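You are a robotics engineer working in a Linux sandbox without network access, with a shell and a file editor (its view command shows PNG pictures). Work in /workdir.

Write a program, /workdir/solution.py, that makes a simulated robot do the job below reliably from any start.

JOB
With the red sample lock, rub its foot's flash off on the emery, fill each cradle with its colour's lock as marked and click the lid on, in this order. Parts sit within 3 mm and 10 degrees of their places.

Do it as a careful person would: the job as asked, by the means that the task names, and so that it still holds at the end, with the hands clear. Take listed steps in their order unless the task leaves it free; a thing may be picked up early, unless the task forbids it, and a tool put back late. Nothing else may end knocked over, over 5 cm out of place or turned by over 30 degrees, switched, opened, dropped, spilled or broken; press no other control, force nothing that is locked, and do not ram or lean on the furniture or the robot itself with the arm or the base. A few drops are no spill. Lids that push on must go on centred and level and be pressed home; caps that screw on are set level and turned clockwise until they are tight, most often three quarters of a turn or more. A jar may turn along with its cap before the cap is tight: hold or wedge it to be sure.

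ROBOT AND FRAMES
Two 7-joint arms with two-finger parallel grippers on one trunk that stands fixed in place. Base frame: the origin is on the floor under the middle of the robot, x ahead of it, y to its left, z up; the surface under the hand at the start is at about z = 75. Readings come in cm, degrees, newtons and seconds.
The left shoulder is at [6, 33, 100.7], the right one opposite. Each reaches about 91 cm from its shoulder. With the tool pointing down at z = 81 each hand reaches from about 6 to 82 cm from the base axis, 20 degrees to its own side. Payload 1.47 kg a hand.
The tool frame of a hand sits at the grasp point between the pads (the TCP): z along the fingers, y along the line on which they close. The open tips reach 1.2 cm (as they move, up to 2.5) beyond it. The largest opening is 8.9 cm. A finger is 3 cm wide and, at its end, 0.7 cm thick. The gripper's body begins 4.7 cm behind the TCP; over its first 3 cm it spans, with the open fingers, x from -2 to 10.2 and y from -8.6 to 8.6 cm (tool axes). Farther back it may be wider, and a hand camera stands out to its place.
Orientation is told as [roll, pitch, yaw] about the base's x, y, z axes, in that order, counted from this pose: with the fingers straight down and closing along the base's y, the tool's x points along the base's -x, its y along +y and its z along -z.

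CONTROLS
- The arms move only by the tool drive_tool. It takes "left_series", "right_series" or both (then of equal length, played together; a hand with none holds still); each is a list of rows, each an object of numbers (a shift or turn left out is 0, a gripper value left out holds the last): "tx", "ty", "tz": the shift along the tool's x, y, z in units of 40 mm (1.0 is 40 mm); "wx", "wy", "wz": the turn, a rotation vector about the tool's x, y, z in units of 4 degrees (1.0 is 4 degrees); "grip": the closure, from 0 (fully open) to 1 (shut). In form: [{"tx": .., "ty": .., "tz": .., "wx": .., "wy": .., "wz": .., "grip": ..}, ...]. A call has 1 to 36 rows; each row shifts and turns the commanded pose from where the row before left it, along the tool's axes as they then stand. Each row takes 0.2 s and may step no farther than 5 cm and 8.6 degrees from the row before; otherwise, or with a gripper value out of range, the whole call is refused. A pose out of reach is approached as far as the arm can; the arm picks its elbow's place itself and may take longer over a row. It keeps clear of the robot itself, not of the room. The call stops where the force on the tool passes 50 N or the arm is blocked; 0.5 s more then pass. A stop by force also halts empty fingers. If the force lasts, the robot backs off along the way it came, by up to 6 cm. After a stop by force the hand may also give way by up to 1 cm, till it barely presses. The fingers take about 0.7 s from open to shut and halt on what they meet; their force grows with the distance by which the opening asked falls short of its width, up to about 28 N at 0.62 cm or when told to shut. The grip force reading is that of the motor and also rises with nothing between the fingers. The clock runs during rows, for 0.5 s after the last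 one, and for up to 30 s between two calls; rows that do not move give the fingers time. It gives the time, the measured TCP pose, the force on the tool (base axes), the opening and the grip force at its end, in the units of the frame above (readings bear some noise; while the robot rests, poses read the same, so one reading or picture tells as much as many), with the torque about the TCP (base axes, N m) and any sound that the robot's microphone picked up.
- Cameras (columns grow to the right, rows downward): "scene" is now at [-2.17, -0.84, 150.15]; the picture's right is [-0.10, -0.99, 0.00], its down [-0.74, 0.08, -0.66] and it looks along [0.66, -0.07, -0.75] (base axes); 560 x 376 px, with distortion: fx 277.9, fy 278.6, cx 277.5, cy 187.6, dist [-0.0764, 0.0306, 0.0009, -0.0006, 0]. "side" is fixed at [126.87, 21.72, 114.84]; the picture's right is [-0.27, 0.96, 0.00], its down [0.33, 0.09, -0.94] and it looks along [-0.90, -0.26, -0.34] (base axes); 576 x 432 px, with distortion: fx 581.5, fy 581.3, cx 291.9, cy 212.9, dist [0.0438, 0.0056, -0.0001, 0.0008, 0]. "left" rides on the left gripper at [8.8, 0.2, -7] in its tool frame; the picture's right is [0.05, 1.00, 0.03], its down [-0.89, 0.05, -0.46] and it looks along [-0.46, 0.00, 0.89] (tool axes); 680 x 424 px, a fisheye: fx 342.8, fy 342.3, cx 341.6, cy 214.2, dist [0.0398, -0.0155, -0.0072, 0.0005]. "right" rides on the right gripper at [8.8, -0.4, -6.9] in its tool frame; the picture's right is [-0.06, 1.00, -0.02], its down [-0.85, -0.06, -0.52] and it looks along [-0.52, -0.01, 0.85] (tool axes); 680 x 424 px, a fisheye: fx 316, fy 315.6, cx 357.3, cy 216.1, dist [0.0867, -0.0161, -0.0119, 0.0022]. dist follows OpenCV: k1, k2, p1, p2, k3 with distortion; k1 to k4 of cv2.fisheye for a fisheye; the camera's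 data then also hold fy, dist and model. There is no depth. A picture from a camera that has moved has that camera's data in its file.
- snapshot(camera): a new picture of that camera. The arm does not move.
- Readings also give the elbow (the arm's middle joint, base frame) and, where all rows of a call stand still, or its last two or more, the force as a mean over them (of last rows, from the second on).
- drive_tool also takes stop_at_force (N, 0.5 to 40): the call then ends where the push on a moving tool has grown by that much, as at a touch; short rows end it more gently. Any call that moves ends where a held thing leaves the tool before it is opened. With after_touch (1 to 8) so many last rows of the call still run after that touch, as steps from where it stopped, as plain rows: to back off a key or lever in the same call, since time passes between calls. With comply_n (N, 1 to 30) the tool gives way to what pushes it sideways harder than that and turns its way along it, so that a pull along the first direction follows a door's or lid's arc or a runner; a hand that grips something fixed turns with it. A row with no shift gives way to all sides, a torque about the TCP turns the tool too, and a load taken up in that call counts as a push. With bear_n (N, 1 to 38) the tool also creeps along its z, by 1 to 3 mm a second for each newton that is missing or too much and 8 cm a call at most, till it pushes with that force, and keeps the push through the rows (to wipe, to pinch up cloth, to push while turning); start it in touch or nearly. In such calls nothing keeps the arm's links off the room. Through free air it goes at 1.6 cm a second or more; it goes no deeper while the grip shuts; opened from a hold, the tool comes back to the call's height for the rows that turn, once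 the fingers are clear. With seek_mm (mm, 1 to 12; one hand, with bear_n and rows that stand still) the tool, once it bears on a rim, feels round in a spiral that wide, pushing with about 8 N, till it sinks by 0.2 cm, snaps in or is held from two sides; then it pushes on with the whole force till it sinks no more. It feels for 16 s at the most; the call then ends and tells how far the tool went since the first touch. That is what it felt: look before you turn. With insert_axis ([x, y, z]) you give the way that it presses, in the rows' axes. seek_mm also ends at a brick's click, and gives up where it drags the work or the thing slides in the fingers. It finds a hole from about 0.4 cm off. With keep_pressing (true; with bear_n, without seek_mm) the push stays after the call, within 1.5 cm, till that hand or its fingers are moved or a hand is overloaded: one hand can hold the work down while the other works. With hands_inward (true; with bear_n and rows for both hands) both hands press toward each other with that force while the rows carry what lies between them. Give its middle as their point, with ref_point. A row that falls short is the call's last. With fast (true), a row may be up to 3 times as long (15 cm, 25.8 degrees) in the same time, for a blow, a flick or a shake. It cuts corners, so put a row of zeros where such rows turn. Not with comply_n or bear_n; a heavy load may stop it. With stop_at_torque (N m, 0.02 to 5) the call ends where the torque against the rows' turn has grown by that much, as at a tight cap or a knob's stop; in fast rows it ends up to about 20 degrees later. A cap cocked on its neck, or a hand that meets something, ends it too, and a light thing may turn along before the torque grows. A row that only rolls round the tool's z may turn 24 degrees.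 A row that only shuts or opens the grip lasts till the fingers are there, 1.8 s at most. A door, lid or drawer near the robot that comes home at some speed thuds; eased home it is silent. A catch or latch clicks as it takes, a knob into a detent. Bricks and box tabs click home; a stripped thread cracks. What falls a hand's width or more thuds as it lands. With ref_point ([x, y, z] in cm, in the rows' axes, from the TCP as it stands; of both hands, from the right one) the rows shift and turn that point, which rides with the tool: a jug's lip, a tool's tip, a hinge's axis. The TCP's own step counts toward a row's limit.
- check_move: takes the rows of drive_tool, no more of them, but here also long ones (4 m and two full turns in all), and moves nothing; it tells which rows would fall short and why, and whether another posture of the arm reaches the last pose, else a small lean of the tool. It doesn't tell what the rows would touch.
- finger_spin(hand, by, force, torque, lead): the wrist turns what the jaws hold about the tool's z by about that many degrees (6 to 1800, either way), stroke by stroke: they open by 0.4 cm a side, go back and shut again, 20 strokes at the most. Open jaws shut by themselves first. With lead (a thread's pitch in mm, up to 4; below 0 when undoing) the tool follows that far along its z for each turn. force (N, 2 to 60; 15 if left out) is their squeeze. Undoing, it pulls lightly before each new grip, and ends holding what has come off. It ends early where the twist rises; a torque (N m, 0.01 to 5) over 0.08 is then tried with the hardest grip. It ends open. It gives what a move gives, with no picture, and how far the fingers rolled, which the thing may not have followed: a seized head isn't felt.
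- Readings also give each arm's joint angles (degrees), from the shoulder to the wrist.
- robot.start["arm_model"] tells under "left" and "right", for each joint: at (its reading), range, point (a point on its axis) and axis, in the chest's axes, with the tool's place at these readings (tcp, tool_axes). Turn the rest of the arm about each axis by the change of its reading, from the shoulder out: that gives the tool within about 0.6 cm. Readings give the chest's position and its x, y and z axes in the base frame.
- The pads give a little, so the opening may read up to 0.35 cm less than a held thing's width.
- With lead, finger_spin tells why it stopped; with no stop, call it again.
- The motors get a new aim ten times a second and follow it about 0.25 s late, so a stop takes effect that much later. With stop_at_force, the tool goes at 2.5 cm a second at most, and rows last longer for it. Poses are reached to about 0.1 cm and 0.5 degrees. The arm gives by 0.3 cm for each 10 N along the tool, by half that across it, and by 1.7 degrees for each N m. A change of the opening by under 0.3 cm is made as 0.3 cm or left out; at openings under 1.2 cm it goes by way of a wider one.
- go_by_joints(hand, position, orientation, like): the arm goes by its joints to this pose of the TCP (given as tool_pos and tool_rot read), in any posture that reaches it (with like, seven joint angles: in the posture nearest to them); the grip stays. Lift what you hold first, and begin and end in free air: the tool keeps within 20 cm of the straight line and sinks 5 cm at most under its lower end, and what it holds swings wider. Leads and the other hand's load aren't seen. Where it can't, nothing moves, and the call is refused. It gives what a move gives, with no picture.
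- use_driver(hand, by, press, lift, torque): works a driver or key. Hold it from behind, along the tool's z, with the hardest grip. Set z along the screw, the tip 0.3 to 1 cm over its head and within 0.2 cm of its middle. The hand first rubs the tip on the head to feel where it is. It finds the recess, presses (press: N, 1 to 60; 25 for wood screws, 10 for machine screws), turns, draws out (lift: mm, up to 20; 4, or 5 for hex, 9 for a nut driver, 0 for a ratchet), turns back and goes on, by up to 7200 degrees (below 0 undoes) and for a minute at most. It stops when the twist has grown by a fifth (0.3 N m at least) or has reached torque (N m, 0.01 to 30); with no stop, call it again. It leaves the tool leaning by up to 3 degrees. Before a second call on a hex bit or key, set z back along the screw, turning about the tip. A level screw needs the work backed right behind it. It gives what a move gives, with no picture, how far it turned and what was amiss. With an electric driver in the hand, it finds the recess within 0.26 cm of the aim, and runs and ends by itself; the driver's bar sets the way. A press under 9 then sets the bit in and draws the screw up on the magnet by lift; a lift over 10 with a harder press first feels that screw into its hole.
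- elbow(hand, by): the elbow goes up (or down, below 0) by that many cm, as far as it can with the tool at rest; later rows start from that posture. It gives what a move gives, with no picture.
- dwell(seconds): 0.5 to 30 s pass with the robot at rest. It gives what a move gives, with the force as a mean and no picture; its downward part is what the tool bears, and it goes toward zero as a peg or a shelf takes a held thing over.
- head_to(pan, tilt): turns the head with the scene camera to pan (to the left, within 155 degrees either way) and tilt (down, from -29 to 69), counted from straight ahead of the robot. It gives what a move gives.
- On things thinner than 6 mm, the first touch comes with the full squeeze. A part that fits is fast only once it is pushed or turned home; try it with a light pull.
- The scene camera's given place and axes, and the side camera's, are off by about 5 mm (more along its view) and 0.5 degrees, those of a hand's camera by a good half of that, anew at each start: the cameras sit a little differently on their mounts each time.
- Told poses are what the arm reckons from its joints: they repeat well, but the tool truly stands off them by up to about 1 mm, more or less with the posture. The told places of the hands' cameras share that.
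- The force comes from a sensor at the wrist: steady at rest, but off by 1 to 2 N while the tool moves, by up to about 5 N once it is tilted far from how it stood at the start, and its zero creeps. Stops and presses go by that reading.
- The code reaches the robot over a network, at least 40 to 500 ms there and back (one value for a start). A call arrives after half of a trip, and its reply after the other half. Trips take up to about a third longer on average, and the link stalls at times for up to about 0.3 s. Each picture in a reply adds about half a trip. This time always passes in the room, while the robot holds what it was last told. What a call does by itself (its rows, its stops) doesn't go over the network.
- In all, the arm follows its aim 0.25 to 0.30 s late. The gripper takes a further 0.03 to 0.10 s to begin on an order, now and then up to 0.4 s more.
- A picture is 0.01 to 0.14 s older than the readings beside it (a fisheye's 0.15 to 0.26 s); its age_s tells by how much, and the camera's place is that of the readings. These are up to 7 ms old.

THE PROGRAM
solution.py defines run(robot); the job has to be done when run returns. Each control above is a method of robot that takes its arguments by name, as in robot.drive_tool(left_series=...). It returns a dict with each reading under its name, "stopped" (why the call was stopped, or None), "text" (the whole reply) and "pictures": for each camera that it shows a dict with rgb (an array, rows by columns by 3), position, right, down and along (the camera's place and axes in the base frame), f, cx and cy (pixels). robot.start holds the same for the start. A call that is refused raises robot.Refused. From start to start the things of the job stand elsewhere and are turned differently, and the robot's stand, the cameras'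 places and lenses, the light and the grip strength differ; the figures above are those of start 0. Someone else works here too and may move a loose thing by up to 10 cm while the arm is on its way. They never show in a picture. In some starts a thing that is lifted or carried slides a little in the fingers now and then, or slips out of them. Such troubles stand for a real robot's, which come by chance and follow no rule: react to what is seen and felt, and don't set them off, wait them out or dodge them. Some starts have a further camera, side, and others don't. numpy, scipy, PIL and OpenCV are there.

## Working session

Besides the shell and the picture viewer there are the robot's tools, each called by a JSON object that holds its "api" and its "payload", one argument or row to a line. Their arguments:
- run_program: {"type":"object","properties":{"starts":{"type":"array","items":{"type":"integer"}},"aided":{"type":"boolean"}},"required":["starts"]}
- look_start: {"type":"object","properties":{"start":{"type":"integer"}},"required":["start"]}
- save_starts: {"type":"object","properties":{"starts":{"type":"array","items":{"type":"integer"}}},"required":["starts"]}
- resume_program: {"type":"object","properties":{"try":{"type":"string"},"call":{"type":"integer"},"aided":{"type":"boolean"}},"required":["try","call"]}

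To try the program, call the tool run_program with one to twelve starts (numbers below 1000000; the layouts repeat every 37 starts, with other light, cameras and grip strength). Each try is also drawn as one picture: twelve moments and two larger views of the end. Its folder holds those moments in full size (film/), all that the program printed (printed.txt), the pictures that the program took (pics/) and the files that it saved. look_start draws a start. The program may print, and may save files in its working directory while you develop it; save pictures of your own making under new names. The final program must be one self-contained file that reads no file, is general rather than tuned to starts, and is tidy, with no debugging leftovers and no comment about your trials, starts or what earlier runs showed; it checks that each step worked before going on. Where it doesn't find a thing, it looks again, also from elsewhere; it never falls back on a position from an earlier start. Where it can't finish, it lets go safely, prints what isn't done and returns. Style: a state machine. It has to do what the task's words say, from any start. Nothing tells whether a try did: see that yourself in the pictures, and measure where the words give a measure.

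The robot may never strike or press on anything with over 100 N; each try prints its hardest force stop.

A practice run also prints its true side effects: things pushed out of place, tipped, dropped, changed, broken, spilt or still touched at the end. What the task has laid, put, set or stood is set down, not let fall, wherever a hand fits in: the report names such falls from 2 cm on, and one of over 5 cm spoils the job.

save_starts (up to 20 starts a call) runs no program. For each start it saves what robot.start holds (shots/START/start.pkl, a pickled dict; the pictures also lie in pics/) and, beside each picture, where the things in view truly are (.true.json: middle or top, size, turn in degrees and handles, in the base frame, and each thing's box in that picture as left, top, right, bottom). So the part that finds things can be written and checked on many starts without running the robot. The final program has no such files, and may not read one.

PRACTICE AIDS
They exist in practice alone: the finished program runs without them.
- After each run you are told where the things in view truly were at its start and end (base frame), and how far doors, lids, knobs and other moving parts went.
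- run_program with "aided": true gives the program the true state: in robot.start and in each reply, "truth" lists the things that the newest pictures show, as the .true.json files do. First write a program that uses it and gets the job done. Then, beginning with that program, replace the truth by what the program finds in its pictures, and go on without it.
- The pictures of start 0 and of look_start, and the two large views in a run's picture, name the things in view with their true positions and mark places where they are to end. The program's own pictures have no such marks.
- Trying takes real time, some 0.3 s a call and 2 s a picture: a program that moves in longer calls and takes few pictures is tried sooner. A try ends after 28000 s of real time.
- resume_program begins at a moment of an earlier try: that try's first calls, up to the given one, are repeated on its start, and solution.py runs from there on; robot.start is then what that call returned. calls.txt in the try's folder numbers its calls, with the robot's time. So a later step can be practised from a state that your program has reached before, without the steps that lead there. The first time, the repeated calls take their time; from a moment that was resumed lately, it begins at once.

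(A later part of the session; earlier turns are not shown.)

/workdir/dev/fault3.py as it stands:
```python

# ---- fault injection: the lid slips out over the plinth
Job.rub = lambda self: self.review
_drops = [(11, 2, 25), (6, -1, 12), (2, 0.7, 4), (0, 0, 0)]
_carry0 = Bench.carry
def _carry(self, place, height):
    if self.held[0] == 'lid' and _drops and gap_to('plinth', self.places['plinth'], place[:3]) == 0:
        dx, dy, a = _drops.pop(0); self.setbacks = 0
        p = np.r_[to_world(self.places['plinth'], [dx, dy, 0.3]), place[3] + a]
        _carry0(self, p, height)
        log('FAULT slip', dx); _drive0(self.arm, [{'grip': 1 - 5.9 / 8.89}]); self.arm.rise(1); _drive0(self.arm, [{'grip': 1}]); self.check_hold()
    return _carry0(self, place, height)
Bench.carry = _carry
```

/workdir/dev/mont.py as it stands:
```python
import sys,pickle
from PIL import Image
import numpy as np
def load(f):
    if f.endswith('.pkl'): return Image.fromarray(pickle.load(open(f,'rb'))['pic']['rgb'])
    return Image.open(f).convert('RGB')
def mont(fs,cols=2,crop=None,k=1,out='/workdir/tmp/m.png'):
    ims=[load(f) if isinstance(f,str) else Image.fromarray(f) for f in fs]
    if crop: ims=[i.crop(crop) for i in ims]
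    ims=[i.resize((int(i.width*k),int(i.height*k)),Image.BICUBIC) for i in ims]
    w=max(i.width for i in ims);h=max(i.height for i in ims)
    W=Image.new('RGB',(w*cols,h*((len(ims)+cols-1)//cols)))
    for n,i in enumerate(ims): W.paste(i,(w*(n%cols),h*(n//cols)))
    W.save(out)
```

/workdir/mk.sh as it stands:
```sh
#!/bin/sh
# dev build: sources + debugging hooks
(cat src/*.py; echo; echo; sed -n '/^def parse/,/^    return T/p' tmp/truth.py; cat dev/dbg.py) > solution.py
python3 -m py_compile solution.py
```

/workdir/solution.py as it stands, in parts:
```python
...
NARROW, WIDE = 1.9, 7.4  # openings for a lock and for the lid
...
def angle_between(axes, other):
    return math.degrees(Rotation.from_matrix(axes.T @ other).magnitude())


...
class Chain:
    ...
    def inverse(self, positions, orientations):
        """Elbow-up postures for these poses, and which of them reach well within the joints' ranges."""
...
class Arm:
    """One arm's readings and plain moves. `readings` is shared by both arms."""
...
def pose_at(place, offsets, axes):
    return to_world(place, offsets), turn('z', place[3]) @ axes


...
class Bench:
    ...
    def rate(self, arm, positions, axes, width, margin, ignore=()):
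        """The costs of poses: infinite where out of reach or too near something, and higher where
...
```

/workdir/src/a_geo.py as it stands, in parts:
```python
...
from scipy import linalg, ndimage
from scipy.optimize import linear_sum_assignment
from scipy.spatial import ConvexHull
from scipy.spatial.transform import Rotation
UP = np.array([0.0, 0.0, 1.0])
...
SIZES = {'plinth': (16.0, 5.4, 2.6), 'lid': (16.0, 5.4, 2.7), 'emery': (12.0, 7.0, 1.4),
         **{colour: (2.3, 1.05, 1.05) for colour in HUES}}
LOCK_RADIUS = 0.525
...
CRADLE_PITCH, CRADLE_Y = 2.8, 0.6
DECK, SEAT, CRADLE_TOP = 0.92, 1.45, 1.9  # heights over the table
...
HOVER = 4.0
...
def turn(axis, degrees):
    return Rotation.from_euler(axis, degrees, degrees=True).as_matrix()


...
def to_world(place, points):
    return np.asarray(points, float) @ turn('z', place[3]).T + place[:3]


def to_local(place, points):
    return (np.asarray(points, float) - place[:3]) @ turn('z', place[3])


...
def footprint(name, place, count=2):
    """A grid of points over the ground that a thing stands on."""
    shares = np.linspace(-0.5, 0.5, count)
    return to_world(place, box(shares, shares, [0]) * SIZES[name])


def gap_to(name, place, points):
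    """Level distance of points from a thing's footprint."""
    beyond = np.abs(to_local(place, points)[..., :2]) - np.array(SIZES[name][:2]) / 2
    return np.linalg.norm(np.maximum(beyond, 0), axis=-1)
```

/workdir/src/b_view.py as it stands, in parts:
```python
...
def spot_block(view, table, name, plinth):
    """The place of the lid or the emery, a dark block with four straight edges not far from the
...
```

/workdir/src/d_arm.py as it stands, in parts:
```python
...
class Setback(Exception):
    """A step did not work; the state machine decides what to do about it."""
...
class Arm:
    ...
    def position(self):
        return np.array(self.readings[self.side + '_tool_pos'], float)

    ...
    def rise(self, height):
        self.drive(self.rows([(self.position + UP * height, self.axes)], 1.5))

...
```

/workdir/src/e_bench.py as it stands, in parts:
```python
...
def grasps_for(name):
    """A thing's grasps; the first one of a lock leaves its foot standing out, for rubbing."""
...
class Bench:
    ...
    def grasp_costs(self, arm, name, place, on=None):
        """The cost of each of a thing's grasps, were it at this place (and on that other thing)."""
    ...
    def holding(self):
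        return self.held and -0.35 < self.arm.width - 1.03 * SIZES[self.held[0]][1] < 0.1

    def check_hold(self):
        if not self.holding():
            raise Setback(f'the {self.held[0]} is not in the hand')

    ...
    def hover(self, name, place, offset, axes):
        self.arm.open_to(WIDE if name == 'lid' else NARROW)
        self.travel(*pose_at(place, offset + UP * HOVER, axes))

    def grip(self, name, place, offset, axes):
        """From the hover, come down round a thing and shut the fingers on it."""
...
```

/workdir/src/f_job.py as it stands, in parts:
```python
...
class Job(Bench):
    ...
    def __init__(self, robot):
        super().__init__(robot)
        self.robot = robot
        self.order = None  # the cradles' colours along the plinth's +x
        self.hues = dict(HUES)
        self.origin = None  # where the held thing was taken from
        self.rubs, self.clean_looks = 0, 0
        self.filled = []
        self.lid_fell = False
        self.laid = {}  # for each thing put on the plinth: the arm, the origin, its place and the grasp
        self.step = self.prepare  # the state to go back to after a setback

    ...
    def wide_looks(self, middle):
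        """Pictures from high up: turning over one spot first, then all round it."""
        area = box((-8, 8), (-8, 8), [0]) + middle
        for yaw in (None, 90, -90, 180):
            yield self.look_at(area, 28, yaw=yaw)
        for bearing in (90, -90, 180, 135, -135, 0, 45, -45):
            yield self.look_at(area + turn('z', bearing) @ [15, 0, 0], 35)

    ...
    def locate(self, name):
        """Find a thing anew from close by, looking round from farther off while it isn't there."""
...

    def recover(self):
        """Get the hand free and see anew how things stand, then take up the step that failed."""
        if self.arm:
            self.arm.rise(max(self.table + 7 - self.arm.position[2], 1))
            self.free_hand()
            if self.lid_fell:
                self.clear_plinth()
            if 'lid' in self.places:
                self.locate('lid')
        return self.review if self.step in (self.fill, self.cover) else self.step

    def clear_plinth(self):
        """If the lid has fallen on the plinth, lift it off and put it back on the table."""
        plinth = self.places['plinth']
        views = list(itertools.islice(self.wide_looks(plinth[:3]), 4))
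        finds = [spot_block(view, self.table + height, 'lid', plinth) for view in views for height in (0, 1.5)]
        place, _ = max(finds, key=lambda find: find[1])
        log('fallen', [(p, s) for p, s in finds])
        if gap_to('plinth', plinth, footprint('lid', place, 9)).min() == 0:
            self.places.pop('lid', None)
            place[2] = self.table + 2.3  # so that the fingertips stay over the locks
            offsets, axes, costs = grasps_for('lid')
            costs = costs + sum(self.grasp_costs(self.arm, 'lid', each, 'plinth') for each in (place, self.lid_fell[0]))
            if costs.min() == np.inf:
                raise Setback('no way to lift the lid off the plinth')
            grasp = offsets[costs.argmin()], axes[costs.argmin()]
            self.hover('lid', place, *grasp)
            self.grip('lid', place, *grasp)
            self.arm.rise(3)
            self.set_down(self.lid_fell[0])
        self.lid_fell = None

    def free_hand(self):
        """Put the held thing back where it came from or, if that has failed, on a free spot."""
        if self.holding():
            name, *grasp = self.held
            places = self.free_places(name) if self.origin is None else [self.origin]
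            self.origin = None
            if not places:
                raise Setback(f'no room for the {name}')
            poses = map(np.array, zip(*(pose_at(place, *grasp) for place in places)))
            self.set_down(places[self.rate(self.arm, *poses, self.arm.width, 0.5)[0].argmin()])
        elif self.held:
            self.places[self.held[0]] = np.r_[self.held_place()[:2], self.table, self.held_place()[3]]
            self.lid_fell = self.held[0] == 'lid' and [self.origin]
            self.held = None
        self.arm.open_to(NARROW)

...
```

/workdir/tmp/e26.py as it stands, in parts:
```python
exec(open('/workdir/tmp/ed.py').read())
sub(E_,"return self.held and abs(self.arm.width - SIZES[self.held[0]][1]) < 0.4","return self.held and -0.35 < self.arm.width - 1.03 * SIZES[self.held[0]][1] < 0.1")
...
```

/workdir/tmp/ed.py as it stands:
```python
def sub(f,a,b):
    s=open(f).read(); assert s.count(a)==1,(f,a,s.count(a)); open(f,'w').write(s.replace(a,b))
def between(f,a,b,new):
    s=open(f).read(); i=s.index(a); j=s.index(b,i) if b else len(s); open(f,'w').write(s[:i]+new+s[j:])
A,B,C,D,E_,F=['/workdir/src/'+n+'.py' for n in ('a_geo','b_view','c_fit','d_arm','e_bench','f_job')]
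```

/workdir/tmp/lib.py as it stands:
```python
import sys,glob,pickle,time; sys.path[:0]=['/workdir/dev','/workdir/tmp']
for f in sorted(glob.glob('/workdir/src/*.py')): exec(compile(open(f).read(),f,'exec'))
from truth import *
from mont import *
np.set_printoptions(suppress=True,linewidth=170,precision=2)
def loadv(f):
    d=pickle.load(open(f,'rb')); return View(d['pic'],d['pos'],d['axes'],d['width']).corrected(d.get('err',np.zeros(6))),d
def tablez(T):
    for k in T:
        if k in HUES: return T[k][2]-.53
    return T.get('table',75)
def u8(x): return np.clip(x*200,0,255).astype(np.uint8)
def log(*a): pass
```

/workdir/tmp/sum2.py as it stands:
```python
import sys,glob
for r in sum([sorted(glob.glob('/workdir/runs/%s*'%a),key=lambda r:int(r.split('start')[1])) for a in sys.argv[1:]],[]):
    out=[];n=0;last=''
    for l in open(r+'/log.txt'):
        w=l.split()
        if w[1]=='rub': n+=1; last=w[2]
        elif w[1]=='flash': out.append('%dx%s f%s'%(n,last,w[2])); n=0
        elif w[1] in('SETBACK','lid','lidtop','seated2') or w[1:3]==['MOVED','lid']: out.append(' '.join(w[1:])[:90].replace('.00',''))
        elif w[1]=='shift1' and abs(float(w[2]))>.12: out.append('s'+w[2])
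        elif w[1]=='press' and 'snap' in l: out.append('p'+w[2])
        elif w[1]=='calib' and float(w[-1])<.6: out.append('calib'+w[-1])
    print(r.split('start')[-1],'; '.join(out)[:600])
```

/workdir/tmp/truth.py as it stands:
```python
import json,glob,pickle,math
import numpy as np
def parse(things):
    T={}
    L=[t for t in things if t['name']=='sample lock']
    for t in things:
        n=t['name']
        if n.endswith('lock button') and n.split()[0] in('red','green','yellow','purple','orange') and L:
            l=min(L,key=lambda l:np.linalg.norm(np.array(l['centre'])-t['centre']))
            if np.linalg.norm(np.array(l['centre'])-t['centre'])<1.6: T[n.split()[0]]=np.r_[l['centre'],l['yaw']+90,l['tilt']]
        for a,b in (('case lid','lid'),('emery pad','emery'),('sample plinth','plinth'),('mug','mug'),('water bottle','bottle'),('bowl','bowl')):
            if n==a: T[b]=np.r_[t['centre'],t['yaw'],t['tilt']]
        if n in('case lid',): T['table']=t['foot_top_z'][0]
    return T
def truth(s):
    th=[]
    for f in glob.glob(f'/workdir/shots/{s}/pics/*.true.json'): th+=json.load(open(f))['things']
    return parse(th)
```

```bash
cd /workdir && for d in runs/032_*; do echo == $d; grep "FAULT\|fallen\|SETB\|MOVED lid\|MOVED pl" $d/log.txt | sed 's/\.00//g; s/\(\.[0-9]\)[0-9] /\1 /g' | cut -c1-260 | head -24; done
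```

```text
== runs/032_start49
#39 SETBACK cover the left hand fell short: None
#43 FAULT slip 6
#43 SETBACK cover the lid is not in the hand
#44 MOVED lid [48.9 -9.8 75.7 140 0] [63.4 -5.7 77 -112 26]
#47 fallen [[[63.8 -5.7 74.4 72] 0.44] [[63.9 -5.4 75.9 72] 0.48] [[62.6 -5.4 74.4 68] 0.64] [[63.8 -5.7 75.9 68] 0.79] [[62.5 -5.9 74.4 64] 0.61] [[63.1 -5.3 75.9 72] 0.73] [[62.8 -5.3 74.4 68] 0.63] [[63.8 -5.7 75.9 68] 0.84]]
#47 SETBACK recover the fingers did not shut on the lid
#48 MOVED lid [63.4 -5.7 77 -112 26] [62.9 -5.7 76.9 -116 29]
#51 fallen [[[63.3 -6.1 74.4 60] 0.68] [[63.5 -5.8 75.9 64] 0.82] [[63.4 -5.9 74.4 60] 0.68] [[63.4 -5.7 75.9 64] 0.82] [[62.1 -5.6 74.4 60] 0.66] [[63 -5.3 75.9 64] 0.71] [[63.4 -6.0 74.4 60] 0.77] [[63.5 -5.8 75.9 64] 0.86]]
#51 SETBACK recover the fingers did not shut on the lid
#55 fallen [[[63.2 -5.9 74.4 60] 0.71] [[63.1 -5.6 75.9 64] 0.84] [[63 -5.7 74.4 64] 0.68] [[63.3 -5.6 75.9 64] 0.84] [[61.8 -5.6 74.4 60] 0.69] [[62.8 -5.3 75.9 64] 0.71] [[63.1 -5.8 74.4 60] 0.77] [[63.2 -5.6 75.9 64] 0.86]]
#55 SETBACK recover the fingers did not shut on the lid
#56 MOVED lid [62.7 -5.7 76.9 -116 28] [62.3 -5.5 76.9 -116 29]
#59 fallen [[[62.4 -5.8 74.4 64] 0.80] [[63.0 -5.5 75.9 64] 0.87] [[62.6 -5.7 74.4 64] 0.72] [[63.0 -5.6 75.9 64] 0.87] [[61.4 -5.4 74.4 60] 0.66] [[62.5 -5.2 75.9 64] 0.72] [[62.7 -5.8 74.4 60] 0.81] [[62.9 -5.5 75.9 64] 0.89]]
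#59 SETBACK recover the fingers did not shut on the lid
#60 MOVED lid [62.3 -5.5 76.9 -116 29] [61.8 -5.4 76.8 -116 26]
#63 fallen [[[61.9 -5.7 74.4 64] 0.83] [[62.5 -5.4 75.9 64] 0.87] [[62.0 -5.6 74.4 64] 0.77] [[62.4 -5.5 75.9 64] 0.87] [[61.2 -5.4 74.4 60] 0.66] [[61.9 -4.8 75.9 60] 0.73] [[62.2 -5.5 74.4 64] 0.82] [[62.5 -5.3 75.9 64] 0.90]]
#63 SETBACK recover the fingers did not shut on the lid
== runs/032_start53
#34 FAULT slip 11
#34 SETBACK cover the lid is not in the hand
#35 MOVED lid [57.5 12.9 76.8 129 0] [61.3 23.1 78.1 -58 9]
#38 fallen [[[61.2 23.0 75.4 128] 0.42] [[61.1 23.7 76.9 124] 0.44] [[60.9 23.1 75.4 128] 0.31] [[61.0 23.5 76.9 128] 0.30] [[61.3 23.2 75.4 124] 0.36] [[61.2 23.7 76.9 124] 0.40] [[61.0 22.9 75.4 124] 0.85] [[60.9 23.5 76.9 124] 0.84]]
#39 MOVED lid [61.3 23.1 78.1 -58 9] [57.4 12.9 76.8 -50 0]
#42 FAULT slip 6
#42 SETBACK cover the lid is not in the hand
#43 MOVED lid [57.4 12.9 76.8 -50 0] [57.7 28.4 78.1 109 26]
#46 fallen [[[57.8 28.3 75.4 104] 0.38] [[58.3 28.9 76.9 116] 0.46] [[57.5 28.7 75.4 108] 0.47] [[57.8 28.6 76.9 108] 0.46] [[57.8 28.5 75.4 108] 0.52] [[57.7 28.7 76.9 104] 0.53] [[56.9 28.0 75.4 108] 0.61] [[57.8 28.4 76.9 108] 0.85]]
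#46 SETBACK recover the fingers did not shut on the lid
#47 MOVED lid [57.6 28.4 78.1 109 26] [57.5 28.1 77.9 107 29]
#50 fallen [[[57.7 28.1 75.4 108] 0.47] [[57.9 28.6 76.9 108] 0.64] [[57.6 28.3 75.4 108] 0.45] [[57.8 28.5 76.9 108] 0.45] [[57.8 28.3 75.4 104] 0.56] [[57.7 28.7 76.9 104] 0.55] [[58.1 28.1 75.4 104] 0.66] [[57.8 28.4 76.9 104] 0.84]]
#50 SETBACK recover the fingers did not shut on the lid
#54 fallen [[[58.0 28.2 75.4 104] 0.47] [[57.9 28.6 76.9 108] 0.62] [[57.6 28.3 75.4 104] 0.47] [[57.7 28.3 76.9 104] 0.46] [[57.7 28.3 75.4 104] 0.56] [[57.8 28.3 76.9 104] 0.54] [[57.7 27.9 75.4 112] 0.64] [[57.9 28.3 76.9 104] 0.85]]
#54 SETBACK recover the fingers did not shut on the lid
#58 fallen [[[58.1 28.1 75.4 108] 0.49] [[58.0 28.5 76.9 108] 0.62] [[57.7 28.2 75.4 104] 0.46] [[57.9 28.1 76.9 104] 0.45] [[57.8 28.2 75.4 104] 0.55] [[57.8 28.1 76.9 104] 0.55] [[57.6 27.7 75.4 112] 0.65] [[58.1 28.2 76.9 104] 0.83]]
#58 SETBACK recover the fingers did not shut on the lid
#62 fallen [[[58.3 28.1 75.4 104] 0.47] [[58.2 28.1 76.9 108] 0.60] [[57.9 28.1 75.4 104] 0.45] [[58.0 28.2 76.9 108] 0.45] [[58.0 28.2 75.4 100] 0.55] [[58.0 28.4 76.9 100] 0.52] [[58.2 27.9 75.4 108] 0.69] [[58.0 28.1 76.9 104] 0.86]]
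#62 SETBACK recover the fingers did not shut on the lid
== runs/032_start57
#40 SETBACK cover the left hand fell short: None
#45 FAULT slip 6
#45 SETBACK cover the lid is not in the hand
#46 MOVED lid [50.7 -16.4 77 -23 0] [67.1 -5.7 77.5 -71 10]
#49 fallen [[[66.9 -5.2 75.6 108] 0.61] [[67.6 -5.2 77.1 108] 0.52] [[67.4 -5.3 75.6 112] 0.43] [[67.6 -5.3 77.1 108] 0.40] [[67.6 -5.5 75.6 108] 0.46] [[67.6 -4.8 77.1 108] 0.41] [[67.4 -5.2 75.6 108] 0.78] [[67.6 -4.9 77.1 108] 0.73]]
#49 SETBACK recover the fingers did not shut on the lid
#50 MOVED lid [67.1 -5.7 77.5 -71 10] [63.9 -7 77 -70 0]
#53 fallen [[[64.0 -6.6 75.6 112] 0.95] [[64.7 -6.0 77.1 116] 0.56] [[64.3 -6.4 75.6 112] 0.40] [[64.8 -6.5 77.1 112] 0.37] [[70.5 2.7 75.6 96] 0.32] [[39.0 15.3 77.1 52] 0.27] [[64.3 -6.0 75.6 104] 0.52] [[64.7 -5.8 77.1 104] 0.48]]
#61 FAULT slip 2
#61 SETBACK cover the lid is not in the hand
#62 MOVED lid [63.9 -7 77 -70 0] [74 1.7 78.1 -86 29]
#65 fallen [[[73.5 1.7 75.6 96] 0.67] [[73.4 1.9 77.1 96] 0.81] [[73.4 0.8 75.6 96] 0.57] [[73.6 1.5 77.1 96] 0.65] [[73.5 1.7 75.6 96] 0.74] [[73.3 1.9 77.1 92] 0.83] [[73.3 1.7 75.6 100] 0.65] [[73.5 1.8 77.1 96] 0.82]]
#65 SETBACK recover the fingers did not shut on the lid
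#66 MOVED lid [74 1.7 78.1 -86 29] [75.2 1.4 78.2 -92 32]
#69 fallen [[[74.7 1.7 75.6 92] 0.69] [[74.8 1.8 77.1 88] 0.87] [[74.8 1.2 75.6 84] 0.63] [[74.8 1.3 77.1 84] 0.63] [[75.0 1.4 75.6 84] 0.66] [[74.9 1.5 77.1 88] 0.88] [[74.9 1.4 75.6 92] 0.64] [[74.6 1.4 77.1 88] 0.82]]
#69 SETBACK recover the fingers did not shut on the lid
#70 MOVED lid [75.2 1.4 78.2 -92 32] [77.6 1.2 78.3 -89 90]
#73 fallen [[[77.3 1.6 75.6 80] 0.33] [[77.1 1.8 77.1 76] 0.29] [[40.7 24.2 75.6 136] 0.33] [[42.7 23.0 77.1 132] 0.35] [[77.4 1.6 75.6 80] 0.34] [[77.2 1.5 77.1 80] 0.35] [[70.6 2.5 75.6 96] 0.35] [[77.4 1.5 77.1 80] 0.36]]
#73 SETBACK recover no way to lift the lid off the plinth
#77 fallen [[[77.3 1.9 75.6 76] 0.35] [[77.2 1.6 77.1 80] 0.36] [[40.9 24.0 75.6 136] 0.36] [[42.7 23.0 77.1 132] 0.36] [[77.4 1.5 75.6 80] 0.34] [[77.1 1.6 77.1 80] 0.36] [[77.7 2.1 75.6 72] 0.36] [[77.3 1.5 77.1 80] 0.36]]
#91 SETBACK cover the lid is not to be seen
#105 SETBACK cover the lid is not to be seen
```

```bash
cd /workdir && python3 - <<'E'
exec(open('tmp/ed.py').read())
sub(F,"            self.lid_fell = self.held[0] == 'lid' and [self.origin]\n","")
sub(F,"        self.lid_fell = False\n","")
between(F,'    def recover(self):','    def free_hand','''    def recover(self):
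        """Get the hand free and see anew how things stand, then take up the step that failed."""
        if self.arm:
            if self.held and self.held[0] == 'lid' and not self.holding():
                self.step = self.salvage
            self.arm.rise(max(self.table + 7 - self.arm.position[2], 1))
            self.free_hand()
            if 'lid' in self.places and self.step != self.salvage:
                self.locate('lid')
        return self.review if self.step in (self.fill, self.cover) else self.step

    def salvage(self):
        """Find the lid after a fall; if it lies on the plinth, lift it off and put it on the table."""
        plinth = self.places['plinth']
        views = itertools.islice(self.wide_looks(self.places.get('lid', plinth)[:3]), 4)
        place, score = max((spot_block(view, self.table + height, 'lid', plinth)
                            for view in views for height in (0, 1.3)), key=lambda find: find[1])
        log('fallen', place, score)
        if score < 0.5:
            raise Setback('the fallen lid is not to be seen')
        place[2] = self.table
        self.places['lid'] = place
        height, lean = resting_pose(place, plinth)
        log('fallen', height, Rotation.from_matrix(lean).as_rotvec(degrees=True))
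        if height > 0.1:
            offsets, axes, costs = grasps_for('lid')
            for each in [place] if self.origin is None else [place, self.origin]:
                costs += self.grasp_costs(self.arm, 'lid', each, 'plinth')
            if costs.min() == np.inf:
                raise Setback('no way to lift the lid off the plinth')
            offset, axes = offsets[costs.argmin()] + UP * 0.8, axes[costs.argmin()]
            grasp = lean @ offset + UP * height, lean @ axes
            self.hover('lid', place, *grasp)
            self.grip('lid', place, *grasp)
            self.held = 'lid', offset, axes
            self.arm.rise(HOVER)
            self.check_hold()
            self.free_hand()
        return self.review

''')
sub(A,"from scipy.optimize import linear_sum_assignment\n","from scipy.optimize import linear_sum_assignment, linprog\n")
s=open(A).read()
open(A,'w').write(s+'''def resting_pose(lid, plinth):
    """How high the middle of a lid's rim is, and how it leans, where it lies on table and plinth."""
    rim = footprint('lid', np.zeros(4), 21)
    rim = rim[(np.abs(rim[:, :2]) > np.array(SIZES['lid'][:2]) / 2 - 0.01).any(1)]
    points = to_world(lid, rim)
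    on_locks = (np.abs(to_local(plinth, points)[:, :2] - [0, CRADLE_Y]) < [2.25 * CRADLE_PITCH, 1.4]).all(1)
    ground = np.where(on_locks, SEAT + 2 * LOCK_RADIUS, DECK * (gap_to('plinth', plinth, points) == 0))
    *slope, height = linprog(UP, A_ub=-(rim + UP), b_ub=-ground, bounds=(None, None)).x
    return height, turn('xy', np.degrees(np.arcsin([slope[1], -slope[0]])))


''')
E
python3 - <<'E'
exec(open('/workdir/tmp/lib.py').read())
# truth plinth yaw convention: same as mine
for P,L,t in (((67.9,-2,0,-128),(63.8,-5.7,0,68),'26 z1.3'),((59,33.9,0,-86),(61,22.9,0,124),'9 z1.3'),((59.1,33.9,0,-86),(57.8,28.4,0,108),'26 z1.3'),((70.7,2.2,0,-84),(67.4,-5.2,0,108),'10 z.5'),((70.7,2.2,0,-84),(73.3,1.9,0,92),'29 z1.1'),((70.7,2.2,0,-84),(70.7,2.4,0,95),'on'),((70.7,2.2,0,-84),(50.7,2.4,0,95),'off')):
    h,R=resting_pose(np.array(L,float),np.array(P,float)); print(round(h,2),Rotation.from_matrix(R).as_rotvec(degrees=True),t)
E
```

```text
1.25 [-27.58   0.     0.  ] 26 z1.3
1.3 [-23.74  -1.53  -0.32] 9 z1.3
1.25 [-27.58   0.     0.  ] 26 z1.3
0.46 [-9.81  0.    0.  ] 10 z.5
1.25 [27.58  0.    0.  ] 29 z1.1
0.92 [0. 0. 0.] on
-0.0 [0. 0. 0.] off
```

```bash
cd /workdir && sed -i 's/_drops = .*/_drops = [(8, 1.5, 20), (6, -1, 12), (2, 0.7, 4), (0, 0, 0)]/' dev/fault3.py; ./mk.sh; cat dev/fault3.py >> solution.py
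```

```text
(no output)
```

{"api": "run_program", "payload": {
  "starts": [49,53,57],
  "aided": true
}}

```text
start 49: the program ran to its end; ended at 950 s after 497 calls; force stops 0; side effects: none; picture: runs/033_start49/film.png
truly, at the start (base frame, cm): sample lock middle [60.0, 10.6, 74.9], turned -73.0 degrees; sample lock middle [57.1, 6.3, 74.9], turned -114.0 degrees; sample lock middle [59.0, 2.3, 74.9], turned 138.0 degrees; sample lock middle [64.6, 3.9, 74.9], turned -179.0 degrees; sample lock middle [74.0, 9.9, 74.9], turned -15.0 degrees; case lid middle [48.8, -9.6, 75.7], turned 140.0 degrees; red lock button middle [61.1, 10.9, 74.9], slid to -0.0 (shut 0.0, open 0.4); green lock button middle [58.1, 5.9, 74.9], slid to -0.0 (shut 0.0, open 0.4); yellow lock button middle [58.3, 1.5, 74.9], slid to -0.0 (shut 0.0, open 0.4); mug middle [42.5, -37.7, 79.4], turned 159.0 degrees; purple lock button middle [64.6, 2.8, 74.9], slid to -0.0 (shut 0.0, open 0.4); sample plinth middle [67.9, -2.0, 75.3], turned -128.0 degrees
truly, at the end (base frame, cm): sample lock middle [68.4, -2.6, 76.3], turned 51.0 degrees; sample lock middle [71.9, 1.7, 76.3], turned 51.0 degrees; sample lock middle [70.2, -0.4, 76.3], turned 54.0 degrees; sample lock middle [66.8, -4.7, 76.3], turned 51.0 degrees; sample lock middle [63.3, -6.9, 76.6], turned 138.0 degrees; case lid middle [49.0, -9.8, 75.7], turned -40.0 degrees; lid middle [54.7, -49.3, 95.4], turned 51.0 degrees; mug middle [42.5, -37.7, 79.4], turned 159.0 degrees; water bottle middle [54.7, -49.3, 85.0], turned 51.0 degrees
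truly, parts that move: red lock button slides from 0 (shut) to 4 (open) mm: -0 at the start, -0 to -0 on the way, -0 at the end; green lock button slides from 0 (shut) to 4 (open) mm: -0 at the start, -0 to -0 on the way, -0 at the end; yellow lock button slides from 0 (shut) to 4 (open) mm: -0 at the start, -0 to -0 on the way, -0 at the end; purple lock button slides from 0 (shut) to 4 (open) mm: -0 at the start, -0 to -0 on the way, -0 at the end; cord lock button slides from 0 (shut) to 4 (open) mm: -0 at the start, -0 to -0 on the way, -0 at the end; orange lock button slides from 0 (shut) to 4 (open) mm: -0 at the start, -0 to -0 on the way, -0 at the end
cover: the left hand fell short: None
cover: the lid is not in the hand
review: the orange lock is not in its cradle
fill: the orange is not to be seen
fill: the orange is not to be seen
fill: the orange is not to be seen
fill: the orange is not to be seen
fill: the orange is not to be seen
Not done: rubbing the red lock's flash off, filling the orange cradle, clicking the lid on

start 53: the program ran to its end; ended at 765 s after 424 calls; force stops 0; side effects: none; picture: runs/033_start53/film.png
truly, at the start (base frame, cm): sample lock middle [43.0, 33.7, 76.0], turned -18.0 degrees; sample lock middle [46.8, 39.8, 76.0], turned -103.0 degrees; sample lock middle [48.3, 26.1, 76.0], turned -171.0 degrees; sample lock middle [52.0, 41.1, 76.0], turned -97.0 degrees; sample lock middle [51.2, 35.7, 76.0], turned 15.0 degrees; case lid middle [57.5, 12.9, 76.8], turned 129.0 degrees; green lock button middle [47.9, 39.6, 76.0], slid to -0.0 (shut 0.0, open 0.4); purple lock button middle [53.1, 41.0, 76.0], slid to -0.0 (shut 0.0, open 0.4); red lock button middle [43.3, 34.7, 76.0],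 slid to -0.0 (shut 0.0, open 0.4); orange lock button middle [50.9, 36.8, 76.0], slid to -0.0 (shut 0.0, open 0.4); emery pad middle [61.0, 53.6, 76.2], turned -46.0 degrees; sample plinth middle [58.8, 33.8, 76.4], turned -87.0 degrees; yellow lock button middle [48.5, 25.0, 76.0], slid to -0.0 (shut 0.0, open 0.4); mug middle [65.4, -5.9, 80.6], turned -142.0 degrees; lid middle [76.9, -8.0, 96.5], turned 99.0 degrees; springless cord lock middle [70.2, 40.5, 76.0], turned 62.0 degrees
truly, at the end (base frame, cm): sample lock middle [59.7, 34.0, 77.4], turned 93.0 degrees; sample lock middle [59.5, 39.4, 77.4], turned 93.0 degrees; sample lock middle [59.6, 36.8, 77.4], turned 94.0 degrees; sample lock middle [58.6, 29.6, 76.9], turned 91.0 degrees; sample lock middle [60.1, 28.2, 77.4], turned 93.0 degrees; case lid middle [57.7, 12.6, 76.8], turned -52.0 degrees; green lock button middle [58.3, 39.3, 77.4], slid to -0.0 (shut 0.0, open 0.4); yellow lock button middle [58.5, 36.7, 77.4], slid to -0.0 (shut 0.0, open 0.4); red lock button middle [58.6, 34.0, 77.4], slid to -0.0 (shut 0.0, open 0.4); sample plinth middle [58.8, 33.8, 76.4], turned -87.0 degrees; emery pad middle [61.0, 53.6, 76.2], turned -46.0 degrees; orange lock button middle [59.0, 28.2, 77.4], slid to -0.0 (shut 0.0, open 0.4)
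truly, parts that move: green lock button slides from 0 (shut) to 4 (open) mm: -0 at the start, -0 to -0 on the way, -0 at the end; purple lock button slides from 0 (shut) to 4 (open) mm: -0 at the start, -0 to -0 on the way, -0 at the end; red lock button slides from 0 (shut) to 4 (open) mm: -0 at the start, -0 to -0 on the way, -0 at the end; orange lock button slides from 0 (shut) to 4 (open) mm: -0 at the start, -0 to -0 on the way, -0 at the end; yellow lock button slides from 0 (shut) to 4 (open) mm: -0 at the start, -0 to -0 on the way, -0 at the end; cord lock button slides from 0 (shut) to 4 (open) mm: -0 at the start, -0 to -0 on the way, -0 at the end
cover: the lid is not in the hand
review: the purple lock is not in its cradle
fill: the purple is not to be seen
fill: the purple is not to be seen
fill: the purple is not to be seen
fill: the purple is not to be seen
fill: the purple is not to be seen
Not done: rubbing the red lock's flash off, filling the purple cradle, clicking the lid on

start 57: the program ran to its end; ended at 827 s after 474 calls; force stops 0; side effects: none; picture: runs/033_start57/film.png
truly, at the start (base frame, cm): sample lock middle [64.9, 16.4, 76.2], turned -79.0 degrees; sample lock middle [63.2, 3.5, 76.2], turned -102.0 degrees; sample lock middle [50.4, -0.1, 76.2], turned 176.0 degrees; sample lock middle [60.7, 14.1, 76.2], turned -144.0 degrees; sample lock middle [57.2, 4.5, 76.2], turned -35.0 degrees; case lid middle [50.5, -16.4, 77.0], turned -23.0 degrees; red lock button middle [66.0, 16.6, 76.2], slid to -0.0 (shut 0.0, open 0.4); yellow lock button middle [50.3, -1.2, 76.2], slid to -0.0 (shut 0.0, open 0.4); purple lock button middle [61.4, 13.2, 76.2], slid to -0.0 (shut 0.0, open 0.4); orange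 lock button middle [57.8, 5.5, 76.2], slid to -0.0 (shut 0.0, open 0.4); mug middle [50.0, -36.9, 80.5], turned -161.0 degrees; green lock button middle [64.3, 3.2, 76.2], slid to -0.0 (shut 0.0, open 0.4); emery pad middle [81.9, 20.6, 76.3], turned -176.0 degrees; bowl middle [68.2, -29.6, 77.8], turned -5.0 degrees; sample plinth middle [70.7, 2.2, 76.6], turned -84.0 degrees; lid middle [62.9, -46.2, 96.6], turned 70.0 degrees
truly, at the end (base frame, cm): sample lock middle [71.6, 2.3, 77.6], turned 95.0 degrees; sample lock middle [65.6, 6.5, 76.2], turned 121.0 degrees; sample lock middle [71.4, 5.0, 77.6], turned 97.0 degrees; sample lock middle [72.0, -0.5, 77.6], turned 100.0 degrees; sample lock middle [72.3, -3.3, 77.6], turned -81.0 degrees; case lid middle [74.8, 0.2, 78.1], turned -96.0 degrees; lid middle [62.9, -46.2, 96.6], turned 70.0 degrees; mug middle [50.0, -36.9, 80.5], turned -161.0 degrees; water bottle middle [62.9, -46.2, 86.3], turned 70.0 degrees
truly, parts that move: red lock button slides from 0 (shut) to 4 (open) mm: -0 at the start, -0 to -0 on the way, -0 at the end; yellow lock button slides from 0 (shut) to 4 (open) mm: -0 at the start, -0 to -0 on the way, -0 at the end; purple lock button slides from 0 (shut) to 4 (open) mm: -0 at the start, -0 to -0 on the way, -0 at the end; orange lock button slides from 0 (shut) to 4 (open) mm: -0 at the start, -0 to -0 on the way, -0 at the end; green lock button slides from 0 (shut) to 4 (open) mm: -0 at the start, -0 to -0 on the way, -0 at the end; cord lock button slides from 0 (shut) to 4 (open) mm: -0 at the start, -0 to -0 on the way, -0 at the end
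cover: the left hand fell short: None
cover: the lid is not in the hand
review: the orange lock is not in its cradle
cover: the lid is no longer where it was
cover: the lid is not in the hand
salvage: the left hand fell short: None
salvage: the left hand fell short: None
salvage: the left hand fell short: None
salvage: no way to lift the lid off the plinth
salvage: no way to lift the lid off the plinth
Not done: rubbing the red lock's flash off, clicking the lid on
```

```bash
cd /workdir && for d in runs/033_*; do echo == $d; grep "FAULT\|fallen\|SETB\|MOVED lid\|MOVED pl" $d/log.txt | sed 's/\.00//g; s/\(\.[0-9]\)[0-9] /\1 /g' | cut -c1-120 | head -26; done
```

```text
== runs/033_start49
#39 SETBACK cover the left hand fell short: None
#40 MOVED lid [48.8 -9.6 75.7 140 0] [49 -9.8 75.7 140 0]
#43 FAULT slip 6
#43 SETBACK cover the lid is not in the hand
#44 MOVED lid [49 -9.8 75.7 140 0] [61.9 -5.8 76.9 -115 29]
#47 fallen [62.1 -6 75.7 64] 0.87
#47 fallen 1.2 [-27.5 0 0]
#48 MOVED lid [61.9 -5.8 76.9 -115 29] [49 -9.8 75.7 -40 0]
#52 SETBACK review the orange lock is not in its cradle
#66 SETBACK fill the orange is not to be seen
#80 SETBACK fill the orange is not to be seen
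#94 SETBACK fill the orange is not to be seen
#108 SETBACK fill the orange is not to be seen
#122 SETBACK fill the orange is not to be seen
== runs/033_start53
#33 FAULT slip 8
#33 SETBACK cover the lid is not in the hand
#34 MOVED lid [57.5 12.9 76.8 129 0] [60.9 26 78.1 -64 9]
#37 fallen [60.5 25.9 75.4 116] 0.88
#37 fallen 1.4 [-13.3 -5.5 -0.65]
#38 MOVED lid [60.9 26 78.1 -64 9] [57.7 12.6 76.8 -52 0]
#42 SETBACK review the purple lock is not in its cradle
#56 SETBACK fill the purple is not to be seen
#70 SETBACK fill the purple is not to be seen
#84 SETBACK fill the purple is not to be seen
#98 SETBACK fill the purple is not to be seen
#112 SETBACK fill the purple is not to be seen
== runs/033_start57
#43 SETBACK cover the left hand fell short: None
#48 FAULT slip 6
#48 SETBACK cover the lid is not in the hand
#49 MOVED lid [50.7 -16.5 77 -23 0] [69.4 -4 78.1 -64 27]
#52 fallen [69.7 -3.7 76.9 116] 0.85
#52 fallen 1.2 [-27.5 0 0]
#53 MOVED lid [69.4 -4 78.1 -64 27] [50.8 -16.5 77 -22 0]
#58 SETBACK review the orange lock is not in its cradle
#69 MOVED lid [50.8 -16.5 77 -22 0] [42 -17.6 77 -20 0]
#69 SETBACK cover the lid is no longer where it was
#77 FAULT slip 2
#77 SETBACK cover the lid is not in the hand
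#78 MOVED lid [42 -17.6 77 -20 0] [74.1 1 78.1 -90 29]
#81 fallen [73.4 1.1 76.9 88] 0.83
#81 fallen 1.2 [27.5 0 0]
#81 SETBACK salvage the left hand fell short: None
#85 fallen [73.6 1.1 76.9 92] 0.81
#85 fallen 1.2 [27.5 0 0]
#85 SETBACK salvage the left hand fell short: None
#89 fallen [73.6 0.9 76.9 92] 0.80
#89 fallen 1.2 [27.5 0 0]
#89 SETBACK salvage the left hand fell short: None
#90 MOVED lid [74.1 1 78.1 -90 29] [74.8 0.2 78.1 -96 29]
#93 fallen [74.5 0.3 76.9 84] 0.83
#93 fallen 1.2 [27.5 0 0]
#93 SETBACK salvage no way to lift the lid off the plinth
```

```bash
cd /workdir && python3 - <<'E'
exec(open('tmp/ed.py').read())
between(F,"            offsets, axes, costs = grasps_for('lid')\n","            self.arm.rise(HOVER)\n            self.check_hold()\n            self.free_hand()",'''            offsets, axes, costs = grasps_for('lid')
            offsets += UP * 0.8  # the fingertips stay over the locks
            leaning = offsets @ lean.T + UP * height, lean @ axes
            costs += self.rate(self.arm, *pose_at(place, *leaning), WIDE, 0.5, ('lid',))[0]
            if self.origin is not None:
                costs += self.grasp_costs(self.arm, 'lid', self.origin)
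            best = costs.argmin()
            if costs[best] == np.inf:
                raise Setback('no way to lift the lid off the plinth')
            self.hover('lid', place, leaning[0][best], leaning[1][best])
            self.grip('lid', place, leaning[0][best], leaning[1][best])
            self.held = 'lid', offsets[best], axes[best]
''')
open('dev/dbg.py','a').write('''_follow0 = Arm.follow
def _follow(self, poses, step=3.5):
    q0 = np.degrees(self.joints)
    try: _follow0(self, poses, step)
    except Setback:
        log('SHORT', q0, '->', np.degrees(self.joints), 'want', np.degrees(self.chain.inverse(poses[-1][0][None], poses[-1][1][None])[0][0]), self.position - poses[-1][0], angle_between(self.axes, poses[-1][1]), [p[0] for p in poses[::4]]); raise
Arm.follow = _follow
''')
E
./mk.sh; echo "Job.rub = lambda self: self.review" >> solution.py
```

```text
(no output)
```

{"api": "run_program", "payload": {
  "starts": [49,57],
  "aided": true
}}

```text
start 49: the program ran to its end; ended at 488 s after 269 calls; force stops 0; side effects: none; picture: runs/034_start49/film.png
truly, at the start (base frame, cm): sample lock middle [60.0, 10.6, 74.9], turned -73.0 degrees; sample lock middle [57.1, 6.3, 74.9], turned -114.0 degrees; sample lock middle [59.0, 2.3, 74.9], turned 138.0 degrees; sample lock middle [64.6, 3.9, 74.9], turned -179.0 degrees; sample lock middle [74.0, 9.9, 74.9], turned -15.0 degrees; case lid middle [48.8, -9.6, 75.7], turned 140.0 degrees; red lock button middle [61.1, 10.9, 74.9], slid to -0.0 (shut 0.0, open 0.4); green lock button middle [58.1, 5.9, 74.9], slid to -0.0 (shut 0.0, open 0.4); yellow lock button middle [58.3, 1.5, 74.9], slid to -0.0 (shut 0.0, open 0.4); mug middle [42.5, -37.7, 79.4], turned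 159.0 degrees; purple lock button middle [64.6, 2.8, 74.9], slid to -0.0 (shut 0.0, open 0.4); sample plinth middle [67.9, -2.0, 75.3], turned -128.0 degrees
truly, at the end (base frame, cm): sample lock middle [68.9, -2.5, 76.3], turned 52.0 degrees; sample lock middle [72.4, 2.0, 76.3], turned 51.0 degrees; sample lock middle [70.6, -0.3, 76.3], turned 51.0 degrees; sample lock middle [67.1, -4.6, 76.3], turned 52.0 degrees; sample lock middle [65.4, -6.9, 76.3], turned 51.0 degrees; case lid middle [68.2, -1.8, 76.0], turned -128.0 degrees; lid middle [54.7, -49.3, 95.4], turned 51.0 degrees; mug middle [42.5, -37.7, 79.4], turned 159.0 degrees; water bottle middle [54.7, -49.3, 85.0], turned 51.0 degrees
truly, parts that move: red lock button slides from 0 (shut) to 4 (open) mm: -0 at the start, -0 to -0 on the way, -0 at the end; green lock button slides from 0 (shut) to 4 (open) mm: -0 at the start, -0 to -0 on the way, -0 at the end; yellow lock button slides from 0 (shut) to 4 (open) mm: -0 at the start, -0 to -0 on the way, -0 at the end; purple lock button slides from 0 (shut) to 4 (open) mm: -0 at the start, -0 to -0 on the way, -0 at the end; cord lock button slides from 0 (shut) to 4 (open) mm: -0 at the start, -0 to -0 on the way, -0 at the end; orange lock button slides from 0 (shut) to 4 (open) mm: -0 at the start, -0 to -0 on the way, -0 at the end

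start 57: the program ran to its end; ended at 414 s after 251 calls; force stops 0; side effects: none; picture: runs/034_start57/film.png
truly, at the start (base frame, cm): sample lock middle [64.9, 16.4, 76.2], turned -79.0 degrees; sample lock middle [63.2, 3.5, 76.2], turned -102.0 degrees; sample lock middle [50.4, -0.1, 76.2], turned 176.0 degrees; sample lock middle [60.7, 14.1, 76.2], turned -144.0 degrees; sample lock middle [57.2, 4.5, 76.2], turned -35.0 degrees; case lid middle [50.5, -16.4, 77.0], turned -23.0 degrees; red lock button middle [66.0, 16.6, 76.2], slid to -0.0 (shut 0.0, open 0.4); yellow lock button middle [50.3, -1.2, 76.2], slid to -0.0 (shut 0.0, open 0.4); purple lock button middle [61.4, 13.2, 76.2], slid to -0.0 (shut 0.0, open 0.4); orange lock button middle [57.8, 5.5, 76.2], slid to -0.0 (shut 0.0, open 0.4); mug middle [50.0, -36.9, 80.5], turned -161.0 degrees; green lock button middle [64.3, 3.2, 76.2], slid to -0.0 (shut 0.0, open 0.4); emery pad middle [81.9, 20.6, 76.3], turned -176.0 degrees; bowl middle [68.2, -29.6, 77.8], turned -5.0 degrees; sample plinth middle [70.7, 2.2, 76.6], turned -84.0 degrees; lid middle [62.9, -46.2, 96.6], turned 70.0 degrees
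truly, at the end (base frame, cm): sample lock middle [71.7, 2.2, 77.6], turned 94.0 degrees; sample lock middle [71.2, 7.8, 77.6], turned 96.0 degrees; sample lock middle [71.3, 5.1, 77.6], turned 97.0 degrees; sample lock middle [72.0, -0.6, 77.6], turned 96.0 degrees; sample lock middle [72.4, -3.3, 77.6], turned 96.0 degrees; case lid middle [70.8, 2.1, 77.3], turned -84.0 degrees; lid middle [62.9, -46.2, 96.6], turned 70.0 degrees; mug middle [50.0, -36.9, 80.5], turned -161.0 degrees; water bottle middle [62.9, -46.2, 86.3], turned 70.0 degrees
truly, parts that move: red lock button slides from 0 (shut) to 4 (open) mm: -0 at the start, -0 to -0 on the way, -0 at the end; yellow lock button slides from 0 (shut) to 4 (open) mm: -0 at the start, -0 to -0 on the way, -0 at the end; purple lock button slides from 0 (shut) to 4 (open) mm: -0 at the start, -0 to -0 on the way, -0 at the end; orange lock button slides from 0 (shut) to 4 (open) mm: -0 at the start, -0 to -0 on the way, -0 at the end; green lock button slides from 0 (shut) to 4 (open) mm: -0 at the start, -0 to -0 on the way, -0 at the end; cord lock button slides from 0 (shut) to 4 (open) mm: -0 at the start, -0 to -0 on the way, -0 at the end
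```

```bash
cd /workdir && python3 tmp/sum2.py 034; grep -h "SHORT\|route lid" runs/034_*/log.txt | cut -c1-600; grep -h "route lid" runs/033_start{49,57}/log.txt
```

```text
49 lid 0.47; lidtop 0.08; p16
57 lid 0.20; lidtop 0.18; p16
#35 route lid left 5 None
#37 route lid left 5 None
#38 route lid left 5 None
#42 route lid left 5 None
#42 route lid left 5 None
#47 route lid left 5 None
#68 route lid left 5 None
#76 route lid left 5 None
```

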